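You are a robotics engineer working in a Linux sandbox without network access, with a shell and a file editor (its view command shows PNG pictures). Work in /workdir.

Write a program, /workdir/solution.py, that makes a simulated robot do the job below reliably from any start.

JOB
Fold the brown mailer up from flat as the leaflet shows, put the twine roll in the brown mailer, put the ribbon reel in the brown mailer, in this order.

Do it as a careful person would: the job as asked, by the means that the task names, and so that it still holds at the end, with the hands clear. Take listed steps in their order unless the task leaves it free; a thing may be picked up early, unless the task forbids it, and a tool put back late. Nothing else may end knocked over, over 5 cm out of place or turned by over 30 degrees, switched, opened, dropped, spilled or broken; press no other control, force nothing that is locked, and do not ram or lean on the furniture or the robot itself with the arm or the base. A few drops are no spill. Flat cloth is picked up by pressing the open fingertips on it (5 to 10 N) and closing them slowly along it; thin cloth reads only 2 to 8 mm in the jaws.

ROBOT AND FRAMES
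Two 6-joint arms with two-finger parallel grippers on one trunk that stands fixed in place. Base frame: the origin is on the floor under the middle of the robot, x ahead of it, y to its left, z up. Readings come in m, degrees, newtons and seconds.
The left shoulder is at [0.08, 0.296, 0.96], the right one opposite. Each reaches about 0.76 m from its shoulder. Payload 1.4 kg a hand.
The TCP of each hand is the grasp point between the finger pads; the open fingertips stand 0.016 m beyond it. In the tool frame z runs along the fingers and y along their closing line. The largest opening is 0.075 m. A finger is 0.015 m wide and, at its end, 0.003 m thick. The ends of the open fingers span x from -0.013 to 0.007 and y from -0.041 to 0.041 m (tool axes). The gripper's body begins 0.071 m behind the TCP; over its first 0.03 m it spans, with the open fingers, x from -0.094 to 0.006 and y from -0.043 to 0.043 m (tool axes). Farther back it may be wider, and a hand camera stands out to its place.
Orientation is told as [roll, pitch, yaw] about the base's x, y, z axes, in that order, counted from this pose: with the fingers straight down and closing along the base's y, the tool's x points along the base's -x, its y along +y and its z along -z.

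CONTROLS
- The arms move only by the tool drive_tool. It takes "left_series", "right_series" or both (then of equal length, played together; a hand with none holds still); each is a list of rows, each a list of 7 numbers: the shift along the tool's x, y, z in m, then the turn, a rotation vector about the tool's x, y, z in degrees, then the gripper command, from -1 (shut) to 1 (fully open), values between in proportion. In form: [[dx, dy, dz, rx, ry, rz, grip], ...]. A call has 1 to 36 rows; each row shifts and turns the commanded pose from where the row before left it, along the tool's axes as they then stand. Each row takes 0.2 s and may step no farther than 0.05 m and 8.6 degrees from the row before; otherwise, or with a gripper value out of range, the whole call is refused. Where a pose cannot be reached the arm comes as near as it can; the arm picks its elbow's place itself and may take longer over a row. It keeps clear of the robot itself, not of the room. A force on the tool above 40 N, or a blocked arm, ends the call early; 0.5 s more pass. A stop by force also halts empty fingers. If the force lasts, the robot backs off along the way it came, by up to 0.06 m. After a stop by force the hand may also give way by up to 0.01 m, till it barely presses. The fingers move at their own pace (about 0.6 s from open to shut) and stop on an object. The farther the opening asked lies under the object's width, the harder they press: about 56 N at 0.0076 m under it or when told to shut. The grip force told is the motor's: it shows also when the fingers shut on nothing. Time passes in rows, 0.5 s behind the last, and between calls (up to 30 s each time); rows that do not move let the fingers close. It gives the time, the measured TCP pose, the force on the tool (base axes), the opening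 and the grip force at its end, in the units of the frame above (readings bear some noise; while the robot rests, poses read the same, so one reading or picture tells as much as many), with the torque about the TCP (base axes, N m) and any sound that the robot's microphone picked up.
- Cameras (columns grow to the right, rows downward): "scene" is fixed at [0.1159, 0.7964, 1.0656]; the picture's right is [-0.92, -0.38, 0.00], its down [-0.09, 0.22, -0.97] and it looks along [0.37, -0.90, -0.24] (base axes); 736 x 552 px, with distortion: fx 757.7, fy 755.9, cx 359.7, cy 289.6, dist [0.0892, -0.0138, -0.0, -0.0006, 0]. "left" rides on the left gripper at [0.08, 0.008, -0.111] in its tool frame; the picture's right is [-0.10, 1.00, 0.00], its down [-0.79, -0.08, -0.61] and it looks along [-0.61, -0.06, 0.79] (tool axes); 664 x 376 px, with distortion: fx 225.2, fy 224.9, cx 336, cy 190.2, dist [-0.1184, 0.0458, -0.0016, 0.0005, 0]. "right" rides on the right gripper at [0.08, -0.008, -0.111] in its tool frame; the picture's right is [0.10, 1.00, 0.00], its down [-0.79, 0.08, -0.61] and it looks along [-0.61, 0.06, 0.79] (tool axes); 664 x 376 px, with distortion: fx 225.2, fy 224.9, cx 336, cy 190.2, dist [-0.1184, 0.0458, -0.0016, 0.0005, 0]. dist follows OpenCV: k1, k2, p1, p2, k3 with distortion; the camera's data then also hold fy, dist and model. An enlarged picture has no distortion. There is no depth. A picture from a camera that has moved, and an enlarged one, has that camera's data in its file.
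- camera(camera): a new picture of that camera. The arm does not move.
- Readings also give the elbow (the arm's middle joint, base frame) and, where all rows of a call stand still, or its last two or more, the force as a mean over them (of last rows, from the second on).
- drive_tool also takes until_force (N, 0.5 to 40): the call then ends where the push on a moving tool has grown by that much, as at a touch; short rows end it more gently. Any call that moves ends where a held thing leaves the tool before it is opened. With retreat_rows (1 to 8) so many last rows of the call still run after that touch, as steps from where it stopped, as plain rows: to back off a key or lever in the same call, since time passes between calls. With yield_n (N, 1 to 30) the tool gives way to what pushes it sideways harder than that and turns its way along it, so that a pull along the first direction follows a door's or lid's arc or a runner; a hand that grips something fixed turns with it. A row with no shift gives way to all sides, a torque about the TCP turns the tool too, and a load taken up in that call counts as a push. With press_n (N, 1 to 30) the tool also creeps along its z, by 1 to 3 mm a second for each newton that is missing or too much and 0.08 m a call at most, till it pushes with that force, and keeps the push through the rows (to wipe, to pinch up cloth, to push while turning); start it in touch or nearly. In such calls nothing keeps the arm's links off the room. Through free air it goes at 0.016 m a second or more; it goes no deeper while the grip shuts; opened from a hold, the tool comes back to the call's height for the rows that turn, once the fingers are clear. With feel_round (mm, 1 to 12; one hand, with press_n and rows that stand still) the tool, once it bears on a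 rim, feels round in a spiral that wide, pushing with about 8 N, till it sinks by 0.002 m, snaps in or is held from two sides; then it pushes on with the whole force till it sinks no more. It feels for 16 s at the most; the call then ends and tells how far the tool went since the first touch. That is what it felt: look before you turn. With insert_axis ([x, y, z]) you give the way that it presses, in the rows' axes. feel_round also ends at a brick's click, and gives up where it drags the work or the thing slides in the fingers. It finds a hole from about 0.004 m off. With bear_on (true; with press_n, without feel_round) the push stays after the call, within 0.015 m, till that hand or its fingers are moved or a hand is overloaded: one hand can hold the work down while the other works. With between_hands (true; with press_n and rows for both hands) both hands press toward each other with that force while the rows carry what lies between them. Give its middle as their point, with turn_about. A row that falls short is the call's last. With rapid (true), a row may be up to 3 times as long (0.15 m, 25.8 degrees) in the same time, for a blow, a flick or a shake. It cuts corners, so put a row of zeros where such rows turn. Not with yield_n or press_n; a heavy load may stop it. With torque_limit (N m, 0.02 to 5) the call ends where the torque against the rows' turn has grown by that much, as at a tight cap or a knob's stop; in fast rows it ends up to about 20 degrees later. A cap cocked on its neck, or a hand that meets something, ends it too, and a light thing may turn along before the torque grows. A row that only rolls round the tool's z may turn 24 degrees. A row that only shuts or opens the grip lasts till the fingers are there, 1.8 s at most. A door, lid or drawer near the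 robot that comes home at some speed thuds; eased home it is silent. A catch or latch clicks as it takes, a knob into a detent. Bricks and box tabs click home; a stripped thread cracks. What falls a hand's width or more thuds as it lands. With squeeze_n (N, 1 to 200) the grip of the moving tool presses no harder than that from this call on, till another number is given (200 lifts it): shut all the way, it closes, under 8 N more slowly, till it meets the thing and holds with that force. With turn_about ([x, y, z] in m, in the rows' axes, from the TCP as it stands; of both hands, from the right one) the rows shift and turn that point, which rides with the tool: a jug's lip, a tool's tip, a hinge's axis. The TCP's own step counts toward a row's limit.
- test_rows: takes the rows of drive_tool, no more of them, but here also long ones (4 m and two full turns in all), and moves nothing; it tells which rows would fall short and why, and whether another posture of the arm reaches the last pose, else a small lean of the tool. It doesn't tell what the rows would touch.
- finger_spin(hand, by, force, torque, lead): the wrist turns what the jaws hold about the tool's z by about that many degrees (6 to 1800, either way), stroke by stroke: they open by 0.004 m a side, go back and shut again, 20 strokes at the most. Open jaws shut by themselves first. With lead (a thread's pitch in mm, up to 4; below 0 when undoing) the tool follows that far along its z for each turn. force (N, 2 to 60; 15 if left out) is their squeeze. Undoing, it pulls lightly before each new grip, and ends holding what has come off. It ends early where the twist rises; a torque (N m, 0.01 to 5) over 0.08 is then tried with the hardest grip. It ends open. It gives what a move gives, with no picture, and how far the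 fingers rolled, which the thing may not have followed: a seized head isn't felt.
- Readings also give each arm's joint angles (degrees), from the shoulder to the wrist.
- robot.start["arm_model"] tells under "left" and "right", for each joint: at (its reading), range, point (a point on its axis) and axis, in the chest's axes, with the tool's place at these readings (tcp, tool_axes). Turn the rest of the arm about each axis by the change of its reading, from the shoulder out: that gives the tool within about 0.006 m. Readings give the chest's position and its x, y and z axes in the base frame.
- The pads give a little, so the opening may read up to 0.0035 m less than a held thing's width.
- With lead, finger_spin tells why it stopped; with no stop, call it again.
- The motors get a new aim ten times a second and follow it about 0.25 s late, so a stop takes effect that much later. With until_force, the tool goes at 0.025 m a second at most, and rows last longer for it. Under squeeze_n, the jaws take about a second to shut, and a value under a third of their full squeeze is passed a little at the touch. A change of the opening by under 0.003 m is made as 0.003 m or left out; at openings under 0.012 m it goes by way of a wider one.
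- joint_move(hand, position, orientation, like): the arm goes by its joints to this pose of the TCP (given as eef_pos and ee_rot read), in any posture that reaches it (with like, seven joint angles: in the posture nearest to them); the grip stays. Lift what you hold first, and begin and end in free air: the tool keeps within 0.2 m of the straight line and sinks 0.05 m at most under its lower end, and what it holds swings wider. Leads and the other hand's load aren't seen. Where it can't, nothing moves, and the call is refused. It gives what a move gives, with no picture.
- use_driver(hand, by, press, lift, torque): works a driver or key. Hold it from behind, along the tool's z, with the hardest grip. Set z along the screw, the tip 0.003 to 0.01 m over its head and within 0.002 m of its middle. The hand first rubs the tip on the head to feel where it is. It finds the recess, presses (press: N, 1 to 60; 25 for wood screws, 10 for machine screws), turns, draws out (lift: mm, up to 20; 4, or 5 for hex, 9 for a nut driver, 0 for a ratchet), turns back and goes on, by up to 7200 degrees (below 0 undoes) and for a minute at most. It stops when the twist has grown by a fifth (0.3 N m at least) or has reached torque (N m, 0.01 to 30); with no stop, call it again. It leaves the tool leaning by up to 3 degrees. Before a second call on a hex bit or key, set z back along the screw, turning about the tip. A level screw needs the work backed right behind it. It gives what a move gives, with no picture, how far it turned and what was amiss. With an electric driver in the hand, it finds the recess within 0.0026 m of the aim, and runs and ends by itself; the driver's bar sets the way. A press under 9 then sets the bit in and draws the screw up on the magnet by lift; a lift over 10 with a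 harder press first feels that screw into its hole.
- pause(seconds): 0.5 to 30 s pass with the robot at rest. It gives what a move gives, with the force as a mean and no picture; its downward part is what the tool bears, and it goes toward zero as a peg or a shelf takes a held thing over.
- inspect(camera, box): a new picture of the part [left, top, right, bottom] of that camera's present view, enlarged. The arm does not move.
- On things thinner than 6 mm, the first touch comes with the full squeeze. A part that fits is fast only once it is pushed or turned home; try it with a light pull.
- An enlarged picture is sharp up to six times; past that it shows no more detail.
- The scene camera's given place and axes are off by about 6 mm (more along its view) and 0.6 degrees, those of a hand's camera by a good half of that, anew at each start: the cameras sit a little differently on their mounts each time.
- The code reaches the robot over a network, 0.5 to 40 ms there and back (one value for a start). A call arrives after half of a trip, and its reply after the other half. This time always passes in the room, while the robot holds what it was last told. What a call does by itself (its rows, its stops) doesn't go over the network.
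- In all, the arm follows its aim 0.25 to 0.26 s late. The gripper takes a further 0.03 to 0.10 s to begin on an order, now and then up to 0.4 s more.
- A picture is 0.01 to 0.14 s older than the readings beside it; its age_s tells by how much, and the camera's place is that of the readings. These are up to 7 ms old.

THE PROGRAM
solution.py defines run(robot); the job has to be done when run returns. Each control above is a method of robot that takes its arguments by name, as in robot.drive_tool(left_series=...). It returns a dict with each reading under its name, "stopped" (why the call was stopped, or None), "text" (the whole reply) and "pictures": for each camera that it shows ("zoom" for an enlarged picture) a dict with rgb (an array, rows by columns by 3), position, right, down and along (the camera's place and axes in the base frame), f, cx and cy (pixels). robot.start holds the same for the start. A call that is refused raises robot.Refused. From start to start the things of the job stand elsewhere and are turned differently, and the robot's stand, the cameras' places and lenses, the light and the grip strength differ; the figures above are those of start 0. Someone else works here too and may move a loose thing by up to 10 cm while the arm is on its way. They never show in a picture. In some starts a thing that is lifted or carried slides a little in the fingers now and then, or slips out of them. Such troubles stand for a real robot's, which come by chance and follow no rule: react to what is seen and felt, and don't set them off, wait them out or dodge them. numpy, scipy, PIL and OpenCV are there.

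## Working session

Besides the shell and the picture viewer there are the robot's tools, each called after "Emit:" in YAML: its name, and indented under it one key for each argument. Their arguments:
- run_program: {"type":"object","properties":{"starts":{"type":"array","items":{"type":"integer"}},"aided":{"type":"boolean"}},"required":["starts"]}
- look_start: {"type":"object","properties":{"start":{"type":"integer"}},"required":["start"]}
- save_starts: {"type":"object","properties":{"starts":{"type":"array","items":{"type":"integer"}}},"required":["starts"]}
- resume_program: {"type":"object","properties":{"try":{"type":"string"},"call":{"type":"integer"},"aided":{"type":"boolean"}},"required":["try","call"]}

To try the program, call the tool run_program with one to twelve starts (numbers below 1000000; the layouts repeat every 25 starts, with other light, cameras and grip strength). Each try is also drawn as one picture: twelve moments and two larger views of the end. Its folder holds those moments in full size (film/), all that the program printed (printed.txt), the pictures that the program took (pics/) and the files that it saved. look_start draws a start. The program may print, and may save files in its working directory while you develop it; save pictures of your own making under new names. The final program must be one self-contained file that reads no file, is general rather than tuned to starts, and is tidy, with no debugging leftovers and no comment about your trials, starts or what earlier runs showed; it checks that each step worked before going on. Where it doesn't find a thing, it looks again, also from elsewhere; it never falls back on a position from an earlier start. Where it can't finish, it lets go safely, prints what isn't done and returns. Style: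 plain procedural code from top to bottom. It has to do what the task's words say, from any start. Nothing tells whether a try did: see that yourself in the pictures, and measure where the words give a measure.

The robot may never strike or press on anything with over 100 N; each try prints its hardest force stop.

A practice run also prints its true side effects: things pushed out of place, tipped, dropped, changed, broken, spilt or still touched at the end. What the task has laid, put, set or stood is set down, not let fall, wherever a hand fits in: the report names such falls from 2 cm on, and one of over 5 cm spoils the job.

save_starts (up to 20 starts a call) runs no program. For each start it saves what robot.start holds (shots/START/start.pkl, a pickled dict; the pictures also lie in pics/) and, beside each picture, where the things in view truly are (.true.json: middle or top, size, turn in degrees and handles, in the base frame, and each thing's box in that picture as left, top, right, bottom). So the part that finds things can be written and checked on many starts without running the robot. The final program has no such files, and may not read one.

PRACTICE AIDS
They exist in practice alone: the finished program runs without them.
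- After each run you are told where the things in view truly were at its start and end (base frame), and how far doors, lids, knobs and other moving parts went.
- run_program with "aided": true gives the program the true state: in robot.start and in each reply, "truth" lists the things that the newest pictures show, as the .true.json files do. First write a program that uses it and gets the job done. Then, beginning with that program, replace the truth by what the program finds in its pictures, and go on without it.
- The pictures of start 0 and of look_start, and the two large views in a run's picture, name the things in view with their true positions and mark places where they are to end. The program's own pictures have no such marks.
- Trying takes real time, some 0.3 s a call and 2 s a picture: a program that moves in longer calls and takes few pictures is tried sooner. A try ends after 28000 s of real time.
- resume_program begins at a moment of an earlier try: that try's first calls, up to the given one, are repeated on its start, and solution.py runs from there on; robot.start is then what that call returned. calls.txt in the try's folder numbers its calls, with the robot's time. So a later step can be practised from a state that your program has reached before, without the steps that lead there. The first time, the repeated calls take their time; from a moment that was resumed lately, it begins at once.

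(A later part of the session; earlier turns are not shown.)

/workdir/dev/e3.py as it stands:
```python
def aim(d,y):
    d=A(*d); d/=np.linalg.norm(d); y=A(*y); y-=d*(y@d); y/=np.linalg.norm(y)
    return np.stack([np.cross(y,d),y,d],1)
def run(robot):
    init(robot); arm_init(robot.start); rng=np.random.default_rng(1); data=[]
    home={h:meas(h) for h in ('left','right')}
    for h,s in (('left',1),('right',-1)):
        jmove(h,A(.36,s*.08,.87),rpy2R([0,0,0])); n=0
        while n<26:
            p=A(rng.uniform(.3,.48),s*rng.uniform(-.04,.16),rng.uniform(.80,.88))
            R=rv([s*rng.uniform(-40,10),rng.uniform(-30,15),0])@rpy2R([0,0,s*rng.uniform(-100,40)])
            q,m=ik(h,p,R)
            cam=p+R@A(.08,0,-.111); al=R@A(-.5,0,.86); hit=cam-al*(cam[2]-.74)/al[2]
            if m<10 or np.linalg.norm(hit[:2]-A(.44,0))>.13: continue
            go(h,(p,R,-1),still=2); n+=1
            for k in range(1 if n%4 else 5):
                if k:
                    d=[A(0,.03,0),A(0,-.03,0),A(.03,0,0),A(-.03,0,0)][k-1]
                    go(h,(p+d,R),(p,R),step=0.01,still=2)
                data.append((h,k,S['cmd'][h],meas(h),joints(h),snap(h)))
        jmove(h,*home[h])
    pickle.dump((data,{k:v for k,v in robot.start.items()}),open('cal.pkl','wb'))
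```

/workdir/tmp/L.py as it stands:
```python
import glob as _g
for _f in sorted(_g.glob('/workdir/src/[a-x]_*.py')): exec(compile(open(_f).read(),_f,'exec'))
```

```bash
cd /workdir; cat src/c_find.py src/e_job.py src/x_dbg.py
```

```text
# ---------------------------------------------------------------- the table and the two things

THINGS = {'twine roll': (0.025, 0.038, 0.005), 'ribbon reel': (0.027, 0.020, 0)}
RING = A(*[(cos(a), sin(a), 0) for a in range(0, 360, 20)])
OVERVIEWS = ((0.33, 0.28, -4), (0.36, 0.28, 28), (0.42, 0.12, 5), (0.42, 0.4, 15))


def ramp(v, low, high):
    return np.clip((v - low) / (high - low), 0, 1)


def prepare(pic):
    """Mark what the robot and the mailer cover in a picture."""
    mailer = silhouette(pic, panels(S['X'], S['folds']))
    pic['covered'] = np.maximum(pic['robot'], cv2.dilate(mailer, np.ones((7, 7))))
    return pic


def likeness(pic, name, places, gap):
    """From 0 to 1, how much the picture looks as if the thing stood at each of the places."""
    radius, height, rounding = THINGS[name]
    foot = np.c_[places, np.full(len(places), TABLE)][:, None]
    behind = np.sum((pic['position'] - foot) * RING, 2) < radius
    level = foot + A(0, 0, 1) * np.where(behind, height - rounding, rounding)[..., None]
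    points = np.stack([level + (radius - gap) * RING, level + (radius + gap) * RING,
                       foot + A(0, 0, height) + 0.45 * radius * RING], 1)
    q = project(pic, points.reshape(-1, 3)).reshape(*points.shape[:3], 2)
    seen = in_view(pic, points.reshape(-1, 3), 2).reshape(q.shape[:3]) & (sample(pic['covered'], q) < 0.5)
    red, yellow, light = (sample(pic[k], q).transpose(1, 0, 2) for k in ('red', 'yellow', 'light'))
    light = np.log(light + 3)
    contrast = np.sqrt((red[0] - red[1]) ** 2 + (yellow[0] - yellow[1]) ** 2 + 0.04 * (light[0] - light[1]) ** 2)
    outline = ramp(contrast, 0.03, 0.1) * ramp(red[1], 0.04, 0) * ramp(yellow[1], 0.25, 0.18)
    if name == 'twine roll':
        top = ramp(red[2] + yellow[2], 0.15, 0.27) * ramp(red[2], 0.35, 0.28) * ramp(red[2], 0.03, 0.08)
    else:
        top = ramp(light[2] - np.median(light[1], 1)[:, None], -0.05, 0.15) * ramp(red[2], -0.025, 0)
        top *= ramp(yellow[2], 0.2, 0.15) * ramp(yellow[2], 0, 0.035)
    return np.prod([np.mean(valid * score, 1) / np.maximum(np.mean(valid, 1), 0.75)
                    for valid, score in ((seen[:, 0] & seen[:, 1], outline), (seen[:, 2], top))], 0)


def spot(pic, name, near=None):
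    """How well the thing is seen, and where on the table."""
    places = GRID[::2, ::2].reshape(-1, 2)
    places = places[(np.abs(places[:, 0] - 0.48) < 0.3) & (np.abs(places[:, 1]) < 0.56)]
    if near is not None:
        places = places[np.linalg.norm(places - near, axis=1) < 0.15]
    coarse = likeness(pic, name, places, 0.008)
    steps = np.arange(-0.012, 0.0121, 0.001)
    around = places[np.argmax(coarse)] + np.stack(np.meshgrid(steps, steps), 2).reshape(-1, 2)
    fine = likeness(pic, name, around, 0.004)
    return (coarse.max() + fine.max()) / 2, np.average(around, 0, np.maximum(fine - 0.85 * fine.max(), 0) + 1e-9)


def overview(h, x, y, lean):
    approach(h, (A(x, -SIDE[h] * y, 1), stance(0, 0, lean), 0))
    return prepare(look(h))


def find_thing(name, pics=()):
    """Note where a thing stands, looking from more and more places until it is plainly seen."""
    found = [spot(pic, name) for pic in pics]
    for view in OVERVIEWS[2 if pics else 0:]:
        for h in HANDS if name == 'twine roll' else HANDS[::-1]:
            if not any(score > 0.8 for score, _ in found):
                found.append(spot(overview(h, *view), name))
                retire(h)
    score, place = max(found, key=lambda sighting: sighting[0])
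    print('found', name, np.round([f[0] for f in found], 2), place * 1000, titem(name))  # DEV
    S['at'][name] = place
    return score > 0.6


def area(shapes):
    """The cells of the grid under these outlines."""
    mask = np.zeros(GRID.shape[:2], np.uint8)
    for shape in shapes:
        cv2.fillPoly(mask, [np.round((shape[:, 1::-1] - GRID[0, 0, ::-1]) / CELL * 8).astype(np.int32)], 1, shift=3)
    return mask > 0


def cell(places):
    index = np.round((places[..., :2] - GRID[0, 0]) / CELL).astype(int)
    return tuple(np.clip(index, 0, A(*GRID.shape[:2]).astype(int) - 1).T)


def footprint(X, folds):
    return [BLANK[name]['loops'][0] @ R.T + t for name, (R, t) in panels(X, folds).items()]


def distance_to(cells):
    return cv2.distanceTransform((~cells).astype(np.uint8), cv2.DIST_L2, 5) * CELL


def table_colours(pics):
    """The colours of the table's plane as most pictures show them, its brightness being 1."""
    views = []
    for pic in pics:
        covered, seen = from_above(pic, pic['covered'], 0)
        layers = np.array([from_above(pic, pic[k], 0)[0] for k in ('red', 'yellow', 'light')])
        seen &= covered < 0.5
        middle = seen & (np.abs(GRID[..., 0] - 0.48) < 0.14) & (np.abs(GRID[..., 1]) < 0.27)
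        if middle.any():
            layers[2] /= np.median(layers[2][middle])
            views.append(np.where(seen, layers, np.inf))
    views = np.sort(views, 0)
    return np.take_along_axis(views, np.maximum(np.isfinite(views).sum(0) - 1, 0)[None] // 2, 0)[0]


def survey(pics):
    """Find the table's edges and the leaflet that stands at its back."""
    red, yellow, light = table_colours(pics)
    x, y, seen = GRID[:, 0, 0], GRID[0, :, 1], np.isfinite(red)
    for place in S['at'].values():
        seen &= np.linalg.norm(GRID - place, axis=2) > 0.06
    foreign = seen & ((np.abs(red + 0.05) > 0.1) | (np.abs(yellow + 0.025) > 0.1))

    def share(cells, band, axis):
        return np.compress(band, cells, axis).sum(axis) / np.maximum(np.compress(band, seen, axis).sum(axis), 6)

    near = x[(x < 0.45) & (share(foreign, np.abs(y) < 0.25, 1) > 0.6)].max(initial=x[seen.any(1)][0])
    left = y[(y > 0.2) & (share(foreign, np.abs(x - near - 0.2) < 0.15, 0) > 0.7)].min(initial=0.6)
    floor = share(seen & (red > 0.3), np.abs(x - near - 0.06) < 0.04, 0) > 0.5
    right = y[(y < -0.15) & floor].max(initial=-1)
    right = right if right > -1 else min(place[1] for place in S['at'].values()) - 0.05
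    white = seen & (light > 1.35) & (red + yellow > 0) & (GRID[..., 0] > near + 0.3) & (y > right) & (y < left)
    white = cv2.morphologyEx(white.astype(np.uint8), cv2.MORPH_OPEN, np.ones((2, 6))) > 0
    S['leaflet'] = np.maximum.accumulate(white, 0)
    S['edges'] = near, x[white.any(1)].min(initial=0.8), right, left


# ---------------------------------------------------------------- keeping track of the mailer

def match(pic, X, folds):
    loose = {name: 10 for name, angle in folds.items() if angle and not name.endswith('ear')}
    return fit([pic], X, folds, loose, (10, 10, 1.5, 0.3, 0.3, 4), (16, 12, 8, 6, 4, 3, 3))


def merit(F):
    return F['hits'] * (1.5 - 0.5 / max(F['share'], 0.01))


def search_near(pic):
    """Poses within about 12 cm of the last known one whose outline covers the most card."""
    card, steps = (2 * pic['card'] - 1) * (1 - pic['robot']), np.arange(-0.12, 0.121, 0.024)
    poses = [flat_pose(S['X'][1][0] + dx, S['X'][1][1] + dy, yaw_of(S['X']) + turn)
             for dx in steps for dy in steps for turn in (-20, 0, 20)]
    return sorted(poses, key=lambda X: -np.sum(card * silhouette(pic, panels(X, S['folds']))))[:4]


def observe(h, *guesses):
    """Update the mailer's pose from a new picture, and note how its flaps are seen to stand.
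    The guesses are other ways that they may stand. Tells how far it lay from where it was thought to be."""
    states = [{**S['folds'], **guess} for guess in ({}, *guesses)]
    for camera in (h, 'scene', OTHER[h]):
        pic = look(camera)
        best = max((match(pic, S['X'], folds) for folds in states), key=merit)
        if best['share'] < 0.7 and not S['pins']:
            poses = search_near(pic) if S['folds'] else search_flat(pic, range(0, 360, 4))
            best = max([best] + [match(pic, X, folds) for X in poses for folds in states], key=merit)
        told(pic, best)  # DEV
        if best['share'] > 0.55 and best['hits'] > 40:
            moved = np.linalg.norm((best['X'][1] - S['X'][1])[:2])
            S.update(X=flat_pose(*best['X'][1][:2], yaw_of(best['X'])), seen=best['folds'], picture=pic)
            return moved
    raise Stuck('the mailer is no longer seen as it should stand')


def adopt(*flaps):
    """Take these flaps to stand as they were last seen. Gives the first one's angle."""
    S['folds'].update({flap: S['seen'][flap] for flap in flaps if flap in S['seen']})
    return S['folds'].get(flaps[0], 0)


def ear_contrast(pic, name, folds):
    """From 0 to 1, how plainly the picture shows an edge where an ear's free edges would be with these folds."""
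    (R, t), ear = panels(S['X'], folds)[name], BLANK[name]
    free = np.all(np.abs(ear['points'][:, :2]) > (0.089, 0.06), 1)
    P, along = ear['points'][free] @ R.T + t, ear['tangents'][free] @ R.T
    q = project(pic, P)
    across = unit(project(pic, P + 1e-4 * along) - q)[:, ::-1] * (1, -1)
    light = np.log(sample(pic['light'], q[:, None] + np.arange(-4, 5)[:, None] * across[:, None]) + 3)
    step = np.abs(light[:, 3:] - light[:, :-3]).max(1)
    return np.mean(ramp(step, 0.08, 0.25) * in_view(pic, P, 4) * (sample(pic['robot'], q) < 0.5))


def sticks_out(h, wall):
    """Whether the last picture shows a wall's ear standing out to the side, and not folded in."""
    name = f'{h} {wall} ear'
    outside, inside = (max(ear_contrast(S['picture'], name, {wall: upright, name: angle})
                           for angle in angles for upright in (62, 70, 78, 86))
                       for angles in (range(-70, 50, 4), range(74, 112, 4)))
    print('  ear seen', name, round(inside, 2), round(outside, 2))  # DEV
    return outside > max(1.25 * inside, 0.07)


# ---------------------------------------------------------------- carrying the two things

CARRY = {'twine roll': dict(hand='left', height=24, lean=40, place=(8, 36), entry=14),
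         'ribbon reel': dict(hand='right', height=11, lean=31, place=(-6, -27), entry=8)}
PAD = (-4, 0, 10)


def carry_point(name, F, place, lean, opening=None):
    """The waypoint at which the middle of the thing's foot is at this place."""
    return aim(CARRY[name]['hand'], F, A(*place) + A(0, 0, CARRY[name]['height']), stance(0, 0, lean), PAD, opening)


def above(lean):
    return A(-60 * sin(lean), 0, 60 + 60 * cos(lean))


def carry_margin(name, place, lean):
    R = stance(0, 0, lean)
    return margin(CARRY[name]['hand'], on_table(place), [((0, 0, 10), R), (above(lean) + A(0, 0, 20), R)])


def best_lean(name, *places):
    return max((0, 15, 30, 42), key=lambda a: min(12, *[carry_margin(name, p, a) for p in places]) - abs(a - 15) / 10)


def holding(name):
    return 35 < width(CARRY[name]['hand']) < 62


def sight(name, lean):
    """Look at a thing from above, or search for it. Tells how far it stands from where it was thought to be."""
    h, before = CARRY[name]['hand'], S['at'][name]
    approach(h, carry_point(name, on_table(before), above(lean), lean, 75), 0.83)
    score, S['at'][name] = spot(prepare(look(h)), name, before)
    print('sight', name, round(score, 2), S['at'][name] * 1000, titem(name))  # DEV
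    if score > 0.7:
        return np.linalg.norm(S['at'][name] - before)
    retire(h)
    if not find_thing(name):
        raise Stuck(f'the {name} is not found')
    return np.inf


def pick(name, lean):
    """One try at taking a thing into the fingers, with a last look just before they go round it."""
    h = CARRY[name]['hand']
    if sight(name, lean) > 0.02:
        return False
    F = on_table(S['at'][name])
    go(h, carry_point(name, F, (-8, 0, 45), lean))
    score, place = spot(prepare(look(h)), name, S['at'][name])
    print('  low', round(score, 2), place * 1000, titem(name))  # DEV
    if score > 0.7 and np.linalg.norm(place - S['at'][name]) > 0.008:
        S['at'][name] = place
        return False
    if go(h, carry_point(name, F, (0, 0, 0), lean), step=0.012, still=1):
        set_grip(h, 0, squeeze_n=15, still=4)
        rep(f'gripped {name} w{width(h):.1f} {titem(name)}', h, F, PAD)  # DEV
        if holding(name):
            return True
    release(name, lean)
    return False


def release(name, lean):
    """Open the fingers and lift them off, noting the place between them as the thing's."""
    h = CARRY[name]['hand']
    x, y, z = tip_place(h, on_table((0, 0)), PAD)
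    S['at'][name] = A(x, y) / 1000
    set_grip(h, 75, still=3)
    go(h, carry_point(name, on_table(S['at'][name]), (-8, 0, max(z, 55)), lean), step=0.015)


def set_aside(name, place):
    h = CARRY[name]['hand']
    for _ in range(8):
        lean = best_lean(name, S['at'][name], place)
        if not pick(name, lean):
            continue
        F = on_table(place)
        if go(h, carry_point(name, on_table(S['at'][name]), (0, 0, 17), lean), carry_point(name, F, (0, 0, 17), lean),
              step=0.02):
            go(h, carry_point(name, F, (0, 0, -2), lean), step=0.006, still=1)
        release(name, lean)
        sight(name, lean)
        if np.linalg.norm(S['at'][name] - place) < 0.015:
            return retire(h)
    raise Stuck(f'the {name} could not be set aside')


def make_room(now, *later):
    """Set aside whichever thing stands within the first outlines, if possible where the later ones miss it too."""
    near, back, right, left = S['edges']
    gaps = [distance_to(area(shapes)) for shapes in (now, *later)]
    x, y = GRID[..., 0], GRID[..., 1]
    for name, other in zip(THINGS, list(THINGS)[::-1]):
        if gaps[0][cell(S['at'][name])] > 0.04:
            continue
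        free = (x > near + 0.05) & (x < back - 0.03) & (y > right + 0.05) & (y < left - 0.05)
        free &= (distance_to(S['leaflet']) > 0.06) & (np.linalg.norm(GRID - S['at'][other], axis=2) > 0.13)
        cost = np.linalg.norm(GRID - S['at'][name], axis=2) + 100 * np.maximum(0.05 - gaps[0], 0)
        cost += sum(0.3 * (gap < 0.048) + 5 * np.maximum(0.056 - gap, 0) for gap in gaps)
        for place in GRID[free][np.argsort(cost[free])][:3000:5]:
            if max(carry_margin(name, place, lean) for lean in (15, 30)) > 8:
                break
        print('aside', name, S['at'][name], place, [round(float(g[cell(place)]), 3) for g in gaps])  # DEV
        if np.linalg.norm(place - S['at'][name]) > 0.02:
            set_aside(name, place)


def seen_inside(pic, name):
    """Whether the thing shows through the top of the mailer: the reel by its white flange, the twine roll by its
    green label or by its bright top with the reddish core."""
    R, t = S['X']
    rim = A(*[(u, v, 54) for u in np.linspace(-76, 76, 7) for v in (-43, 0, 43)]) / 1000 @ R.T + t
    opening = cv2.fillConvexPoly(np.zeros(pic['rgb'].shape[:2], np.uint8), cv2.convexHull(pixels(pic, rim)), 1, shift=3)
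    opening = (opening > 0) & (pic['robot'] < 0.5)
    keep(pic)  # DEV
    if name == 'twine roll':
        radius, height, _ = THINGS[name]
        tops = A(*[(u, v, 1000 * (height + THICK)) for u in range(-56, 57, 2) for v in range(-28, 29, 2)]) / 1000 @ R.T + t
        rings = tops[:, None] + radius * A(0.12, 0.5, 0.75, 1.2)[:, None, None, None] * RING
        q = project(pic, rings.reshape(-1, 3)).reshape(*rings.shape[:3], 2)
        red, light = sample(pic['red'], q), np.log(sample(pic['light'], q) + 3)
        core, edge = ramp(red[0].mean(1)[:, None] - red[1], 0.01, 0.04), ramp(light[2] - light[3], 0.03, 0.15)
        print('inside top', np.max(core.mean(1) * edge.mean(1)).round(2))  # DEV
        if np.max(core.mean(1) * edge.mean(1)) > 0.75:
            return True
        colour = pic['red'] < -0.1
    else:
        colour = (np.abs(pic['red']) < 0.09) & (pic['yellow'] < 0.2) & (pic['light'] > 1.3 * np.median(pic['light'][opening]))
    colour = cv2.morphologyEx((colour & opening).astype(np.uint8), cv2.MORPH_OPEN, np.ones((3, 3)))
    print('inside', name, colour.sum(), opening.sum())  # DEV
    return colour.sum() > 0.005 * opening.sum() > 0


def is_inside(name):
    """Look into the mailer from the front, and from its sides if need be."""
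    h = CARRY[name]['hand']
    for y in (0, 50, -50):
        approach(h, aim(h, frame('floor'), (-40, y, 140), stance(0, 0, 30), opening=75))
        if seen_inside(look(h), name):
            return True
    return False


def put_in(name):
    """Carry a thing low to the mailer's side, lift it over the wall and set it down on the floor."""
    h, lean, (x, y), entry = (CARRY[name][key] for key in ('hand', 'lean', 'place', 'entry'))
    beside = -190 * SIDE[h]
    for _ in range(8):
        look_at_side(h)
        F = frame('floor')
        if carry_margin(name, S['at'][name], lean) < 3:
            set_aside(name, (F[1] + F[0] @ A(10, 1.2 * beside, 0) / 1000)[:2])
        if not (pick(name, lean) or carry_margin(name, S['at'][name], lean) > 3 and pick(name, lean)):
            continue
        carried = go(h, carry_point(name, on_table(S['at'][name]), (0, 0, 17), lean),
                     carry_point(name, F, (x - entry, beside, 17), lean), step=0.025)
        carried = carried and go(h, carry_point(name, F, (x - entry, beside, 72), lean),
                                 carry_point(name, F, (x - entry, y, 72), lean), step=0.02, still=1)
        rep(f'over box w{width(h):.1f} {titem(name)}', h, F, PAD)  # DEV
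        if carried and holding(name):
            if go(h, carry_point(name, F, (x - entry / 2, y, 30), lean), carry_point(name, F, (x, y, 10), lean), step=0.01):
                go(h, carry_point(name, F, (x, y, 1), lean), step=0.004, still=1)
            rep(f'set down w{width(h):.1f} {titem(name)}', h, F, PAD)  # DEV
            set_grip(h, 2000 * THINGS[name][0] + 8, still=3)
            go(h, carry_point(name, F, (x - entry, y, 45), lean), carry_point(name, F, (x - entry - 10, y, 85), lean),
               step=0.012)
            rep(f'put {titem(name)}')  # DEV
        else:
            release(name, lean)
        if abs(tip_place(h, F)[1]) < 130 and is_inside(name):
            return retire(h)
    raise Stuck(f'the {name} does not stay in the fingers')


# ---------------------------------------------------------------- the job

def patch(X, u, v0, v1):
    """A rectangle on the table in the axes of the mailer at X, in mm."""
    return A((-u, v0, 0), (u, v0, 0), (u, v1, 0), (-u, v1, 0)) / 1000 @ X[0].T + X[1]


def sweep(X, goal, folds):
    """What the mailer and the hand that draws it pass over."""
    return [shape for pose in [X] + route(X, goal) for shape in footprint(pose, folds) + [patch(pose, 100, -135, -50)]]


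def get_ready():
    """Calibrate, find the things, and choose where the mailer is to lie: first crosswise, then facing the robot."""
    for h in HANDS:
        jump(h, *home(h))
    if not any(calibrate() for _ in range(3)):
        raise Stuck('the flat mailer is not seen well enough')
    tX()  # DEV
    pics = []
    for h in HANDS:
        pics += [overview(h, *view) for view in OVERVIEWS[:2]]
        retire(h)
    for name in THINGS:
        if not find_thing(name, pics):
            raise Stuck(f'the {name} is not found')
    survey(pics)
    near, back, right, left = S['edges']
    x = min(np.clip(near + 0.15, 0.39, 0.46), max(back - 0.225, 0.38))
    if abs(yaw_of(S['X'])) < 90:
        S['crosswise'], S['front hand'] = flat_pose(x, min(0.02, left - 0.38), 0), 'right'
    else:
        S['crosswise'], S['front hand'] = flat_pose(x, max(-0.02, right + 0.28), 180), 'left'
    S['facing'] = flat_pose(max(x, 0.44), np.clip((right + left) / 2, -0.02, 0.02), -90)
    print('edges', np.round(S['edges'], 3), S['X'][1], round(yaw_of(S['X'])), S['crosswise'][1], S['facing'][1])  # DEV


def fold_mailer():
    crosswise, facing, h = S['crosswise'], S['facing'], S['front hand']
    for_walls = [patch(crosswise, 120, -240, 430)] + footprint(crosswise, {})
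    for_walls += sweep(crosswise, facing, {'front': 80, 'back': 70})
    for_sides = [patch(facing, 330, -140, 110), patch(facing, 150, 0, 400), patch(facing, 700, -400, -55)]

    make_room([shape for X in [S['X']] + route(S['X'], crosswise) for shape in footprint(X, {})], for_walls, for_sides)
    mark('room')  # DEV
    slide_to(crosswise)
    for hand in HANDS:
        retire(hand)
    make_room(for_walls, for_sides)
    mark('station')  # DEV
    raise_front(h)
    mark('front')  # DEV
    raise_back(OTHER[h])
    mark('back')  # DEV
    move_mailer([h], facing)
    make_room(for_sides)
    mark('turned')  # DEV

    for h in ('right', 'left'):
        retire(OTHER[h])
        set_ajar(h, h + ' inner', (-12 * SIDE[h], 25, h == 'left'), 13)
    mark('ajar')  # DEV
    fold_ends()


def let_go():
    for h in HANDS:
        if h not in S['pins']:
            retire(h)
    for h in list(S['pins']):
        unpin(h)


def run(robot):
    setup(robot)
    S['robot'] = Count(robot)  # DEV
    to_do = ['fold the mailer'] + [f'put the {name} in the mailer' for name in THINGS]
    try:
        get_ready()
        mark('ready')  # DEV
        fold_mailer()
        to_do.pop(0)
        for name in THINGS:
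            put_in(name)
            to_do.pop(0)
            mark(name[:5])  # DEV
        print('The mailer is folded, with the twine roll and the ribbon reel in it.')
    except (Stuck, robot.Refused) as why:
        let_go()
        print(f'Stopped, because {why}. Not done: {", ".join(to_do)}.')

import pickle, os, time
np.set_printoptions(precision=2,suppress=True,linewidth=170)
def bright(pic,k=1):
    im=pic['rgb'].astype(float); g=np.log(0.45)/np.log(max(im.mean(),10)/255); im=(255*(im/255)**min(g,1)).astype(np.uint8)
    return cv2.resize(im[:,:,::-1],None,fx=k,fy=k)
def draw(pic,X=None,ang={},k=1,edges=True):
    im=bright(pic,k)
    if 'robot' in pic:
        cs,_=cv2.findContours(cv2.resize(pic['robot'],None,fx=k,fy=k).astype(np.uint8),cv2.RETR_LIST,cv2.CHAIN_APPROX_NONE); cv2.drawContours(im,cs,-1,(0,200,0),1)
    if X is None: return im
    T=panels(X,ang)
    for n,p in BLANK.items():
        R,t=T[n]
        for l in p['loops']:
            l=(l[:,None]+(np.roll(l,-1,0)-l)[:,None]*np.arange(6)[None,:,None]/6).reshape(-1,3)
            P=l@R.T+t; ok=in_view(pic,P,-30); q=np.round(((project(pic,P)+.5)*k-.5)*8).astype(np.int32)
            for i in range(len(q)):
                if ok[i] and ok[i-1]: cv2.line(im,tuple(map(int,q[i])),tuple(map(int,q[i-1])),(255,255,0),1,cv2.LINE_AA,3)
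    if edges:
        for e in find_edges(pic,T,3)[1]: cv2.circle(im,(int((e[0]+.5)*k),int((e[1]+.5)*k)),1,(0,0,255),-1)
    return im
def mont(ims,cols=3,w=640,labels=None,path='/workdir/tmp/m1.png'):
    ims=[cv2.resize(i,(w,int(i.shape[0]*w/i.shape[1])),interpolation=cv2.INTER_AREA) for i in ims]; h=max(i.shape[0] for i in ims)
    out=np.zeros((h*((len(ims)+cols-1)//cols),w*cols,3),np.uint8)
    for k,i in enumerate(ims):
        if labels: cv2.putText(i,str(labels[k]),(4,16),0,.55,(0,255,255),2)
        out[k//cols*h:k//cols*h+i.shape[0],k%cols*w:k%cols*w+w]=i
    cv2.imwrite(path,out)
class Fake:
    def __init__(s,start): s.start=start
def shot(s):
    import json,glob
    st=pickle.load(open(f'/workdir/shots/{s}/start.pkl','rb')); setup(Fake(st)); T={}
    for f in glob.glob(f'/workdir/shots/{s}/pics/*.true.json'):
        for t in json.load(open(f))['things']: T[t['name']]=t
    return st,T
SH={'front':'F','back':'B','lid':'lid','tuck':'tuck'}
TN={'front':'front wall','back':'back wall','lid':'lid','tuck':'tuck flap'}
for _h in HANDS:
    for _a,_b,_c in (('front ear','front ear','fe'),('back ear','back ear','be'),('wing','lid wing','w'),('outer','outer wall','o'),('top','wall top','t'),('inner','inner wall','i')):
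        TN[_h+' '+_a]=_h+' '+_b; SH[_h+' '+_a]=_h[0]+_c
def truth():
    T={t['name']:t for t in (S['last'].get('truth') or [])}
    if S.get('truth'): T={t['name']:t for t in S['truth']}; S['last']['truth']=S['truth']; S['truth']=None
    return T
def tfolds():
    T=truth(); return {k:T['brown mailer '+n]['now'] for k,n in TN.items() if 'brown mailer '+n in T}
def tX():
    m=truth().get('brown mailer')
    if not m: return None
    R,t=flat_pose(*m['centre'][:2],m['yaw'])
    if 'gauge' not in S: Q=S['X'][0]@R.T; S['gauge']=(Q,S['X'][1]-Q@t)
    Q,d=S['gauge']; return Q@R,Q@t+d
def rep(tag,h=None,F=None,tip=(-4,0,16)):
    f=tfolds(); P=S.setdefault('shown',{}); s=' '.join(f'{SH[k]}{v:.0f}' for k,v in f.items() if abs(v-P.get(k,0))>1.4); P.update({k:v for k,v in f.items() if abs(v-P.get(k,0))>1.4}); e=ms=''
    if h: F=F or S['X']; e=f" {h[0]}:{np.round(tip_place(h,F,tip)).astype(int).tolist()} f{np.round(F[0].T@S['last'][h+'_ft_force']).astype(int).tolist()}".replace(', ',',')
    X=tX()
    if X:
        m=truth()['brown mailer']; d=np.round(S['X'][0].T@(X[1]-S['X'][1])*1000+[0,0,(m['centre'][2]-.7415)*1000]).astype(int); dy=wrap(yaw_of(X)-yaw_of(S['X']))
        if np.abs(d).max()>1 or abs(dy)>1.2 or m['tilt']: ms=f"M{d.tolist()} y{dy:.0f} t{m['tilt']}".replace(', ',',')
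    if ms==S.get('ms'): ms=''
    else: S['ms']=ms
    snd=[l[:80] for l in S['last']['text'].split('\n') if 'sound' in l or 'heard' in l]
    print(tag,'|',s,'|',ms,e,*snd)
def keep(pic):
    S['n']=S.get('n',0)+1
    pickle.dump((dict({k:v for k,v in pic.items() if k not in ('red','yellow','light','warm','card','robot')}),tX(),tfolds(),{k:S[k] for k in ('arm','offset','mount','cast','X','folds')}),open(f"v{S['n']:03d}.pkl",'wb'))
def cheat(cam):
    pic=look(cam); S['folds'].update(tfolds()); X=tX()
    F=fit([pic],X,S['folds'],{k:2 for k,v in S['folds'].items() if v>3},(4,4,1,.3,.3,2),(6,4,3,3))
    S['X']=flat_pose(*F['X'][1][:2],yaw_of(F['X'])); keep(pic)
    print('  seen',cam,S['X'][1][:2]*1000,round(yaw_of(S['X']),1),'vs truth',(F['X'][1]-X[1])*1000,round(wrap(yaw_of(F['X'])-yaw_of(X)),1),F['hits'],round(F['share'],2))
class Count:
    def __init__(s,r,n=0): s.r=r; s.n=n; s.start=r.start; s.Refused=r.Refused
    def __getattr__(s,k):
        def f(**kw):
            out=getattr(s.r,k)(**kw); s.n+=1; return out
        return f
def mark(name):
    print('== MARK',name,'call',S['robot'].n,'t',S['last']['time_s'])
    pickle.dump(({k:v for k,v in S.items() if k not in ('robot','truth','picture')},S['robot'].n),open(f'{name}.pkl','wb'))
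def restore(robot,run,name):
    import glob
    D,n=pickle.load(open(glob.glob(f'/workdir/runs/{run}*/{name}.pkl')[0],'rb')); S.update(D); S['robot']=Count(robot,n)

def titem(name):
    t=truth().get(name)
    if not t or 'gauge' not in S: return ''
    Q,d=S['gauge']; return f"true{np.round((Q@A(*t['centre'])+d-[0,0,TABLE])*1000).astype(int).tolist()} tilt{t.get('tilt')}"
def told(pic,F):
    keep(pic); X=tX(); f=tfolds()
    e=f"d{np.round(F['X'][0].T@(F['X'][1]-X[1])*1000).astype(int).tolist()} y{wrap(yaw_of(F['X'])-yaw_of(X)):.1f}".replace(', ',',') if X else ''
    print(f"  SEE{S['n']}",pic['camera'],np.round(F['X'][1][:2]*1000).astype(int).tolist(),round(yaw_of(F['X'])),e,F['hits'],round(F['share'],2),' '.join(f"{SH[k]}{F['folds'][k]:.0f}"+(f"/{f[k]:.0f}" if k in f and abs(f[k]-F['folds'][k])>2.5 else '') for k in F['doubt']))
import builtins,sys
def print(*a,**k):
    if os.environ.get('OFFLINE') or os.getcwd()=='/workdir': return builtins.print(*a,**k)
    with open('log.txt','a') as f: builtins.print(*a,**k,file=f)
    if str(a[0]).startswith(('Stopped','The mailer')): builtins.print(*a,**k)
def fine(tag,h=None,F=None,tip=(-4,0,16)):
    f=tfolds(); P=S.setdefault('fine',{}); S.setdefault('shown',{}).update(f)
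    ch={k:v for k,v in f.items() if abs(v-P.get(k,0))>0.55 and k not in ('lid','tuck') and not k.endswith('wing')}; P.update(ch)
    rep(tag+' '+' '.join(f'{SH[k]}{v:.1f}' for k,v in ch.items()),h,F,tip)
```

```bash
cd /workdir; cat tmp/x65.py; echo ------; cat tmp/e3.py; echo -----; cat tmp/pv.py; echo ----; cat tmp/lg.sh; ls runs | tail -20
```

```text
def utab(h):
    f=tfolds()
    if h+' outer' not in f or h+' top' not in f or h+' inner' not in f: return 'u?'
    o,t,i=f[h+' outer'],f[h+' top'],f[h+' inner']
    return f'o{o:.1f} t{t:.1f} i{i:.1f} u{88.2+53.1*cos(o)+6.9*cos(o+t)+52.4*cos(o+t+i):.2f}'
def close_side(h):
    clicks, z = S['clicks'], np.clip(S['seen'][h + ' outer'] / 3, 5, 12)
    go(h, side_point(h, -85, 62, 50, 75), side_point(h, -70, 22, 50, 75), still=1)
    side_way(h, (-62, z, 50, 75), (-50, z, 50, 75), (-44, 17, 50, 75, 0.5, 0.5), (-36, 28, 53, 75, 1.2, 1),
             (-22, 37, 58, 75, 2.3, 1))
    extra = np.zeros(2)
    for z, tilt, opening, inward, down in ((39, 58, 75, 2.2, 0), (38, 56, 52, 2, 0), (37, 38, 44, 1.4, 0.5),
                                           (36, 19, 35, 0.9, 1.3), (34, 0, 27, 0.6, 2), (25, 0, 26, 0.6, 3.5)):
        side_way(h, (-2, z, tilt, opening, inward + extra[0], extra[1] - down))
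        extra += np.clip(0.12 * (A(-2, z) - outer_tip(h)), -0.6, 0.6)
    shut_wall(h)
    mark('shut')
    tests(h)
def say(tag,h): print(tag,f'w{width(h):.2f} g{S["last"][h+"_grip_force"]:.1f}',utab(h),f'z{outer_tip(h)[1]:.0f}','CLICK' if 'click' in S['last']['text'] else '')
def tests(h):
    say('shut',h)
    go(h, wall_grip(h, 24, 15), step=0.005, still=2, squeeze_n=200)
    go(h, wall_grip(h, 45, 15), step=0.005, still=1); say('open',h)
    z=45+np.clip(44-outer_tip(h)[1],-5,5)
    go(h, wall_grip(h, z, 15), step=0.005, still=1); say('open',h)
    set_grip(h,0,still=5,squeeze_n=7); say('shut',h)
    for f in (3,6,9,12,15,18,22):
        go(h, wall_grip(h, 42, None,f), step=0.003, still=1); say(f'  f {f} {S["last"][h+"_ft_force"][2]:.0f}',h)
    raise Stuck('end')
def run(robot):
    S.clear(); restore(robot,'063_start52','shut'); S['last']=robot.start
    try: tests('right')
    except Stuck as e: print('Stopped',e)
------
exec(open('tmp/pv.py').read().split("if __name__")[0])
import re,glob
for d in sorted(glob.glob('runs/062_start*')):
    L=open(d+'/log.txt').read().split('\n')
    for i,l in enumerate(L):
        if l.startswith('  ear seen') and 'back' in l:
            n=int(re.search(r'SEE(\d+)',L[i-1]).group(1)); h=l.split()[2]
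            pic,X,fo=load(f'{d}/v{n:03d}.pkl')
            F=match(pic,S['X'],S['folds']); S['X']=flat_pose(*F['X'][1][:2],yaw_of(F['X']))
            name=h+' back ear'
            prof=[max(ear_contrast(pic,name,{'back':b,name:a}) for b in (58,61,64,67)) for a in range(44,112,4)]
            print(d[-2:],h[0],round(fo.get(name,0)),round(fo.get('back',0)),'peak',44+4*int(np.argmax(prof)),' '.join(f'{p*100:2.0f}' for p in prof))
-----
import sys,os
os.environ['OFFLINE']='1'
exec(open('tmp/L.py').read())
def load(f):
    pic,X,fo,D=pickle.load(open(f,'rb')); S.update(D); read_colours(pic); pic['robot']=robot_mask(pic); return pic,X,fo
if __name__=='__main__':
    ims=[];lab=[]
    for a in sys.argv[3:]:
        r,s,n=a.split(':'); pic,X,fo=load(f'runs/{r}_start{s}/v{int(n):03d}.pkl'); ims.append(bright(pic,2)); lab.append(a)
    mont(ims,int(sys.argv[1]),int(sys.argv[2]),lab)
----
#!/bin/bash
# lg.sh RUN FROM TO "starts" [exclude regex] [width]
for s in $4; do echo "=== $s"; sed -n "/MARK $2/,/MARK $3/p" runs/$1_start$s/log.txt | grep -v "^found\|^misfit\|MARK\|${5:-XXXX}" | sed 's/np.float64//; s/ t0//; s/|  |/|/; s/stopped in row//; s/the held thing left the tool.*/HELD/; s/  */ /g' | cut -c1-${6:-110} ; done
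061_start42
061_start45
061_start47
061_start48
061_start49
062_start50
062_start52
062_start53
062_start54
062_start55
062_start57
062_start58
062_start64
062_start65
062_start67
062_start73
062_start74
063_start52
064_start52
065_start52
```

```bash
cd /workdir; for r in 063 064 065; do echo "== $r"; cut -c1-130 runs/${r}_start52/log.txt | tail -60; done
```

```text
== 063
  deep w15.0 d-2.6 x4.0 | ro23 | M[-5,-1,0] y-2 t0 
  deep w15.0 d-0.5 x7.7 |  | M[-5,-2,0] y-2 t0 
  clamped w2.6 d3.9 | B91 rt15 ri4 | M[-5,-2,-1] y-2 t0  r:[-10,-44,24] f[1,-2,5]
  roll 22 48 w2.9 | ro20 rt16 ri7 | M[-5,-2,0] y-2 t0  r:[-9,-48,21] f[1,3,0]
  roll 10 45 w2.9 | lbe89 ro8 rt31 | M[-5,-3,-1] y-3 t0  r:[-13,-51,9] f[2,3,2]
  roll 6 32 w3.2 | ro1 rt50 | M[-5,-4,-1] y-3 t0  r:[-14,-52,4] f[4,1,2]
  roll 5 18 w2.9 | rt64 |   r:[-14,-51,3] f[1,1,4]
  roll 4 4 w3.2 | ro-0 rt75 ri10 |   r:[-14,-50,3] f[-2,0,6]
  roll 3 -8 w3.2 | rt85 ri12 |   r:[-14,-49,4] f[-3,-1,8]
  roll 3 -16 w3.2 | rt91 ri14 |   r:[-14,-48,4] f[-2,1,9]
  lifted w2.9 | ro33 rt57 ri7 | M[-4,-1,1] y-2 t1  r:[-6,-40,38] f[1,-1,-3]
top | rt52 ri12 | M[-4,-1,0] y-2 t0  r:[-16,-50,100] f[0,0,-3]
  SEE29 right [452, -32] -87 d[2,0,0] y0.4 229 1.0 F90/87 tuck20 B92 lid-1 ri14 li14 ro13 rt50
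  (-62, np.float64(5.0)) w75 [-64.   9.] | ro13 | M[-2,0,0] y-0 t0 
  (-50, np.float64(5.0)) w75 [-54.   8.] |  |  
  (-44, 17) w75 [-46.  16.] | ro18 |  
  (-36, 28) w75 [-41.  26.] | ro29 |  
  (-22, 37) w75 [-25.  39.] | rbe88 ro53 | M[-2,0,0] y-0 t1 
  (-2, 39) w75 [-7. 41.] | rw-3 ro79 rt48 | M[-2,0,0] y-0 t0 
  (-2, 38) w52 [-5. 39.] | ro82 rt50 ri14 |  
  (-2, 37) w43 [-3. 39.] | ro84 rt65 ri22 |  
  (-2, 36) w35 [-2. 40.] | rw-1 rt77 ri35 | M[-3,0,-1] y-0 t0 
CUT stopped in row 5 (right hand): the held thing left the tool; the comma []
  (-2, 34) w26 [-1. 43.] | lbe87 rfe89 ro87 rt86 ri49 | M[-3,2,0] y1 t0 
  (-2, 25) w26 [ 2. 25.] | rbe89 rt89 ri64 | M[-3,2,-1] y1 t0 
  shut 7 w18.6 lbe87.3 lo1.0 rfe89.3 rbe89.4 ro88.9 rt88.0 ri75.7 |  | M[-3,1,-1] y1 t0  r:[-5,8,25] f[2,1,1]
  shut 12 w18.6  |  |   r:[-5,8,25] f[2,1,1]
  shut 25 w17.0 ro89.7 rt82.3 ri83.2 |  | M[-3,1,0] y1 t0  r:[-6,9,25] f[-1,0,2]
  shut 45 w8.6 rt69.2 ri110.9 |  | M[-3,1,-1] y1 t0  r:[-6,6,25] f[1,1,2]
== MARK shut call 544 t 847.6
shut w8.60 g46.0 o90.0 t69.2 i110.9 u81.84 z25 
  open w15.70 g0.7 o89.3 t69.6 i102.2 u74.30 z25 
squeeze 1 w12.20 g1.2 o89.6 t70.2 i105.1 u77.44 z25 
  open w16.00 g1.0 o89.3 t70.4 i102.0 u74.81 z24 
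squeeze 2 w12.50 g1.4 o89.5 t70.8 i103.9 u76.87 z25 
  open w16.60 g0.8 o89.2 t70.9 i100.7 u74.08 z24 
squeeze 3 w9.30 g5.6 o90.0 t69.5 i110.6 u81.83 z24 
  open w16.30 g0.4 o89.5 t69.5 i103.6 u75.47 z24 
squeeze 4 w9.60 g2.8 o89.9 t69.5 i110.0 u81.29 z23 
  open w16.60 g0.1 o89.6 t69.6 i104.5 u76.37 z23 
squeeze 5 w9.00 g25.7 o90.0 t69.8 i110.3 u81.82 z23 
  open w16.00 g0.5 o89.7 t69.5 i105.3 u77.01 z23 
squeeze 7 w9.30 g4.4 o90.0 t69.4 i110.5 u81.65 z23 
  open w16.30 g0.7 o89.6 t69.3 i104.4 u76.02 z23 
squeeze 2 w10.90 g1.3 o89.7 t69.9 i107.4 u79.27 z23 
  open w15.70 g0.0 o89.7 t70.0 i106.8 u78.81 z22 
squeeze 3 w9.30 g6.6 o90.0 t69.3 i110.7 u81.75 z22 
pos 11 w11.50 g1.4 o89.7 t69.6 i107.0 u78.64 z22 
pos 10.5 w10.90 g1.0 o89.8 t69.4 i108.3 u79.65 z22 
pos 10 w10.20 g1.9 o89.8 t69.7 i108.6 u80.18 z22 
pos 9.5 w12.80 g0.2 o89.8 t69.2 i107.5 u78.74 z22 
pos 9 w9.00 g23.9 o90.0 t69.4 i110.6 u81.74 z22 
pos 8.5 w9.30 g6.3 o90.0 t69.4 i110.6 u81.74 z22 
pos 8 w8.60 g29.1 o90.0 t69.6 i110.5 u81.82 z22 
CUT stopped in row 3 (right hand): the held thing left the tool; the comma []
CUT stopped in row 3 (right hand): the held thing left the tool; the comma []
pos 9 w8.60 g50.6 o89.9 t71.3 i108.9 u81.85 z19 
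pos 9.5 w9.60 g2.1 o89.9 t70.7 i109.2 u81.60 z19 
pos 10 w8.60 g40.3 o90.0 t69.6 i110.5 u81.82 z19 
Stopped end
== 064
shut w8.60 g45.7 o90.0 t69.2 i110.9 u81.84 z25 
open w16.30 g0.8 o88.9 t71.4 i96.8 u71.02 z28 
pos 10 w9.00 g9.9 o90.0 t69.5 i110.5 u81.74 z29 
pos 9.7 w9.90 g2.6 o89.9 t69.5 i108.9 u80.28 z28 
CUT stopped in row 6 (right hand): the held thing left the tool; the comma []
CUT stopped in row 4 (left hand): the arm was blocked; the commanded pose  []
  z 26 w9.90 g2.3 o89.9 t69.9 i108.9 u80.63 z30 
  z 21 w9.60 g2.1 o89.9 t70.1 i109.2 u81.08 z24 
  z 16 w9.60 g1.4 o89.9 t69.7 i109.7 u81.19 z19 
  z 11 w9.60 g1.5 o89.9 t69.5 i110.0 u81.29 z15 
  z 6 w9.60 g1.6 o90.0 t69.3 i110.3 u81.38 z8 
  z 2 w9.60 g1.1 o90.0 t69.2 i110.5 u81.48 z5 
Stopped end
== 065
shut w8.60 g45.7 o90.0 t69.2 i110.9 u81.84 z25 
open w15.00 g1.2 o88.8 t71.0 i94.4 u68.57 z40 
open w15.40 g1.3 o88.5 t70.8 i90.4 u64.96 z45 
shut w8.60 g42.3 o90.0 t68.3 i111.5 u81.61 z46 
  f 3 4 w9.30 g7.4 o89.9 t69.1 i109.1 u80.11 z43 
  f 6 9 w9.30 g6.6 o89.9 t69.5 i109.1 u80.46 z42 
  f 9 10 w9.30 g5.7 o89.9 t69.9 i108.9 u80.63 z41 
  f 12 9 w9.30 g6.4 o89.9 t70.4 i109.0 u81.16 z37 
  f 15 10 w9.30 g5.7 o89.9 t70.6 i109.5 u81.79 z29 
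  f 18 9 w9.30 g5.6 o89.9 t70.6 i109.5 u81.79 z23 
CUT stopped in row 9 (right hand): the arm was blocked; the commanded pose []
CUT stopped in row 4 (left hand): the arm was blocked; the commanded pose  []
  f 22 0 w9.30 g5.7 o90.0 t70.0 i110.0 u81.72 z20 
Stopped end
```

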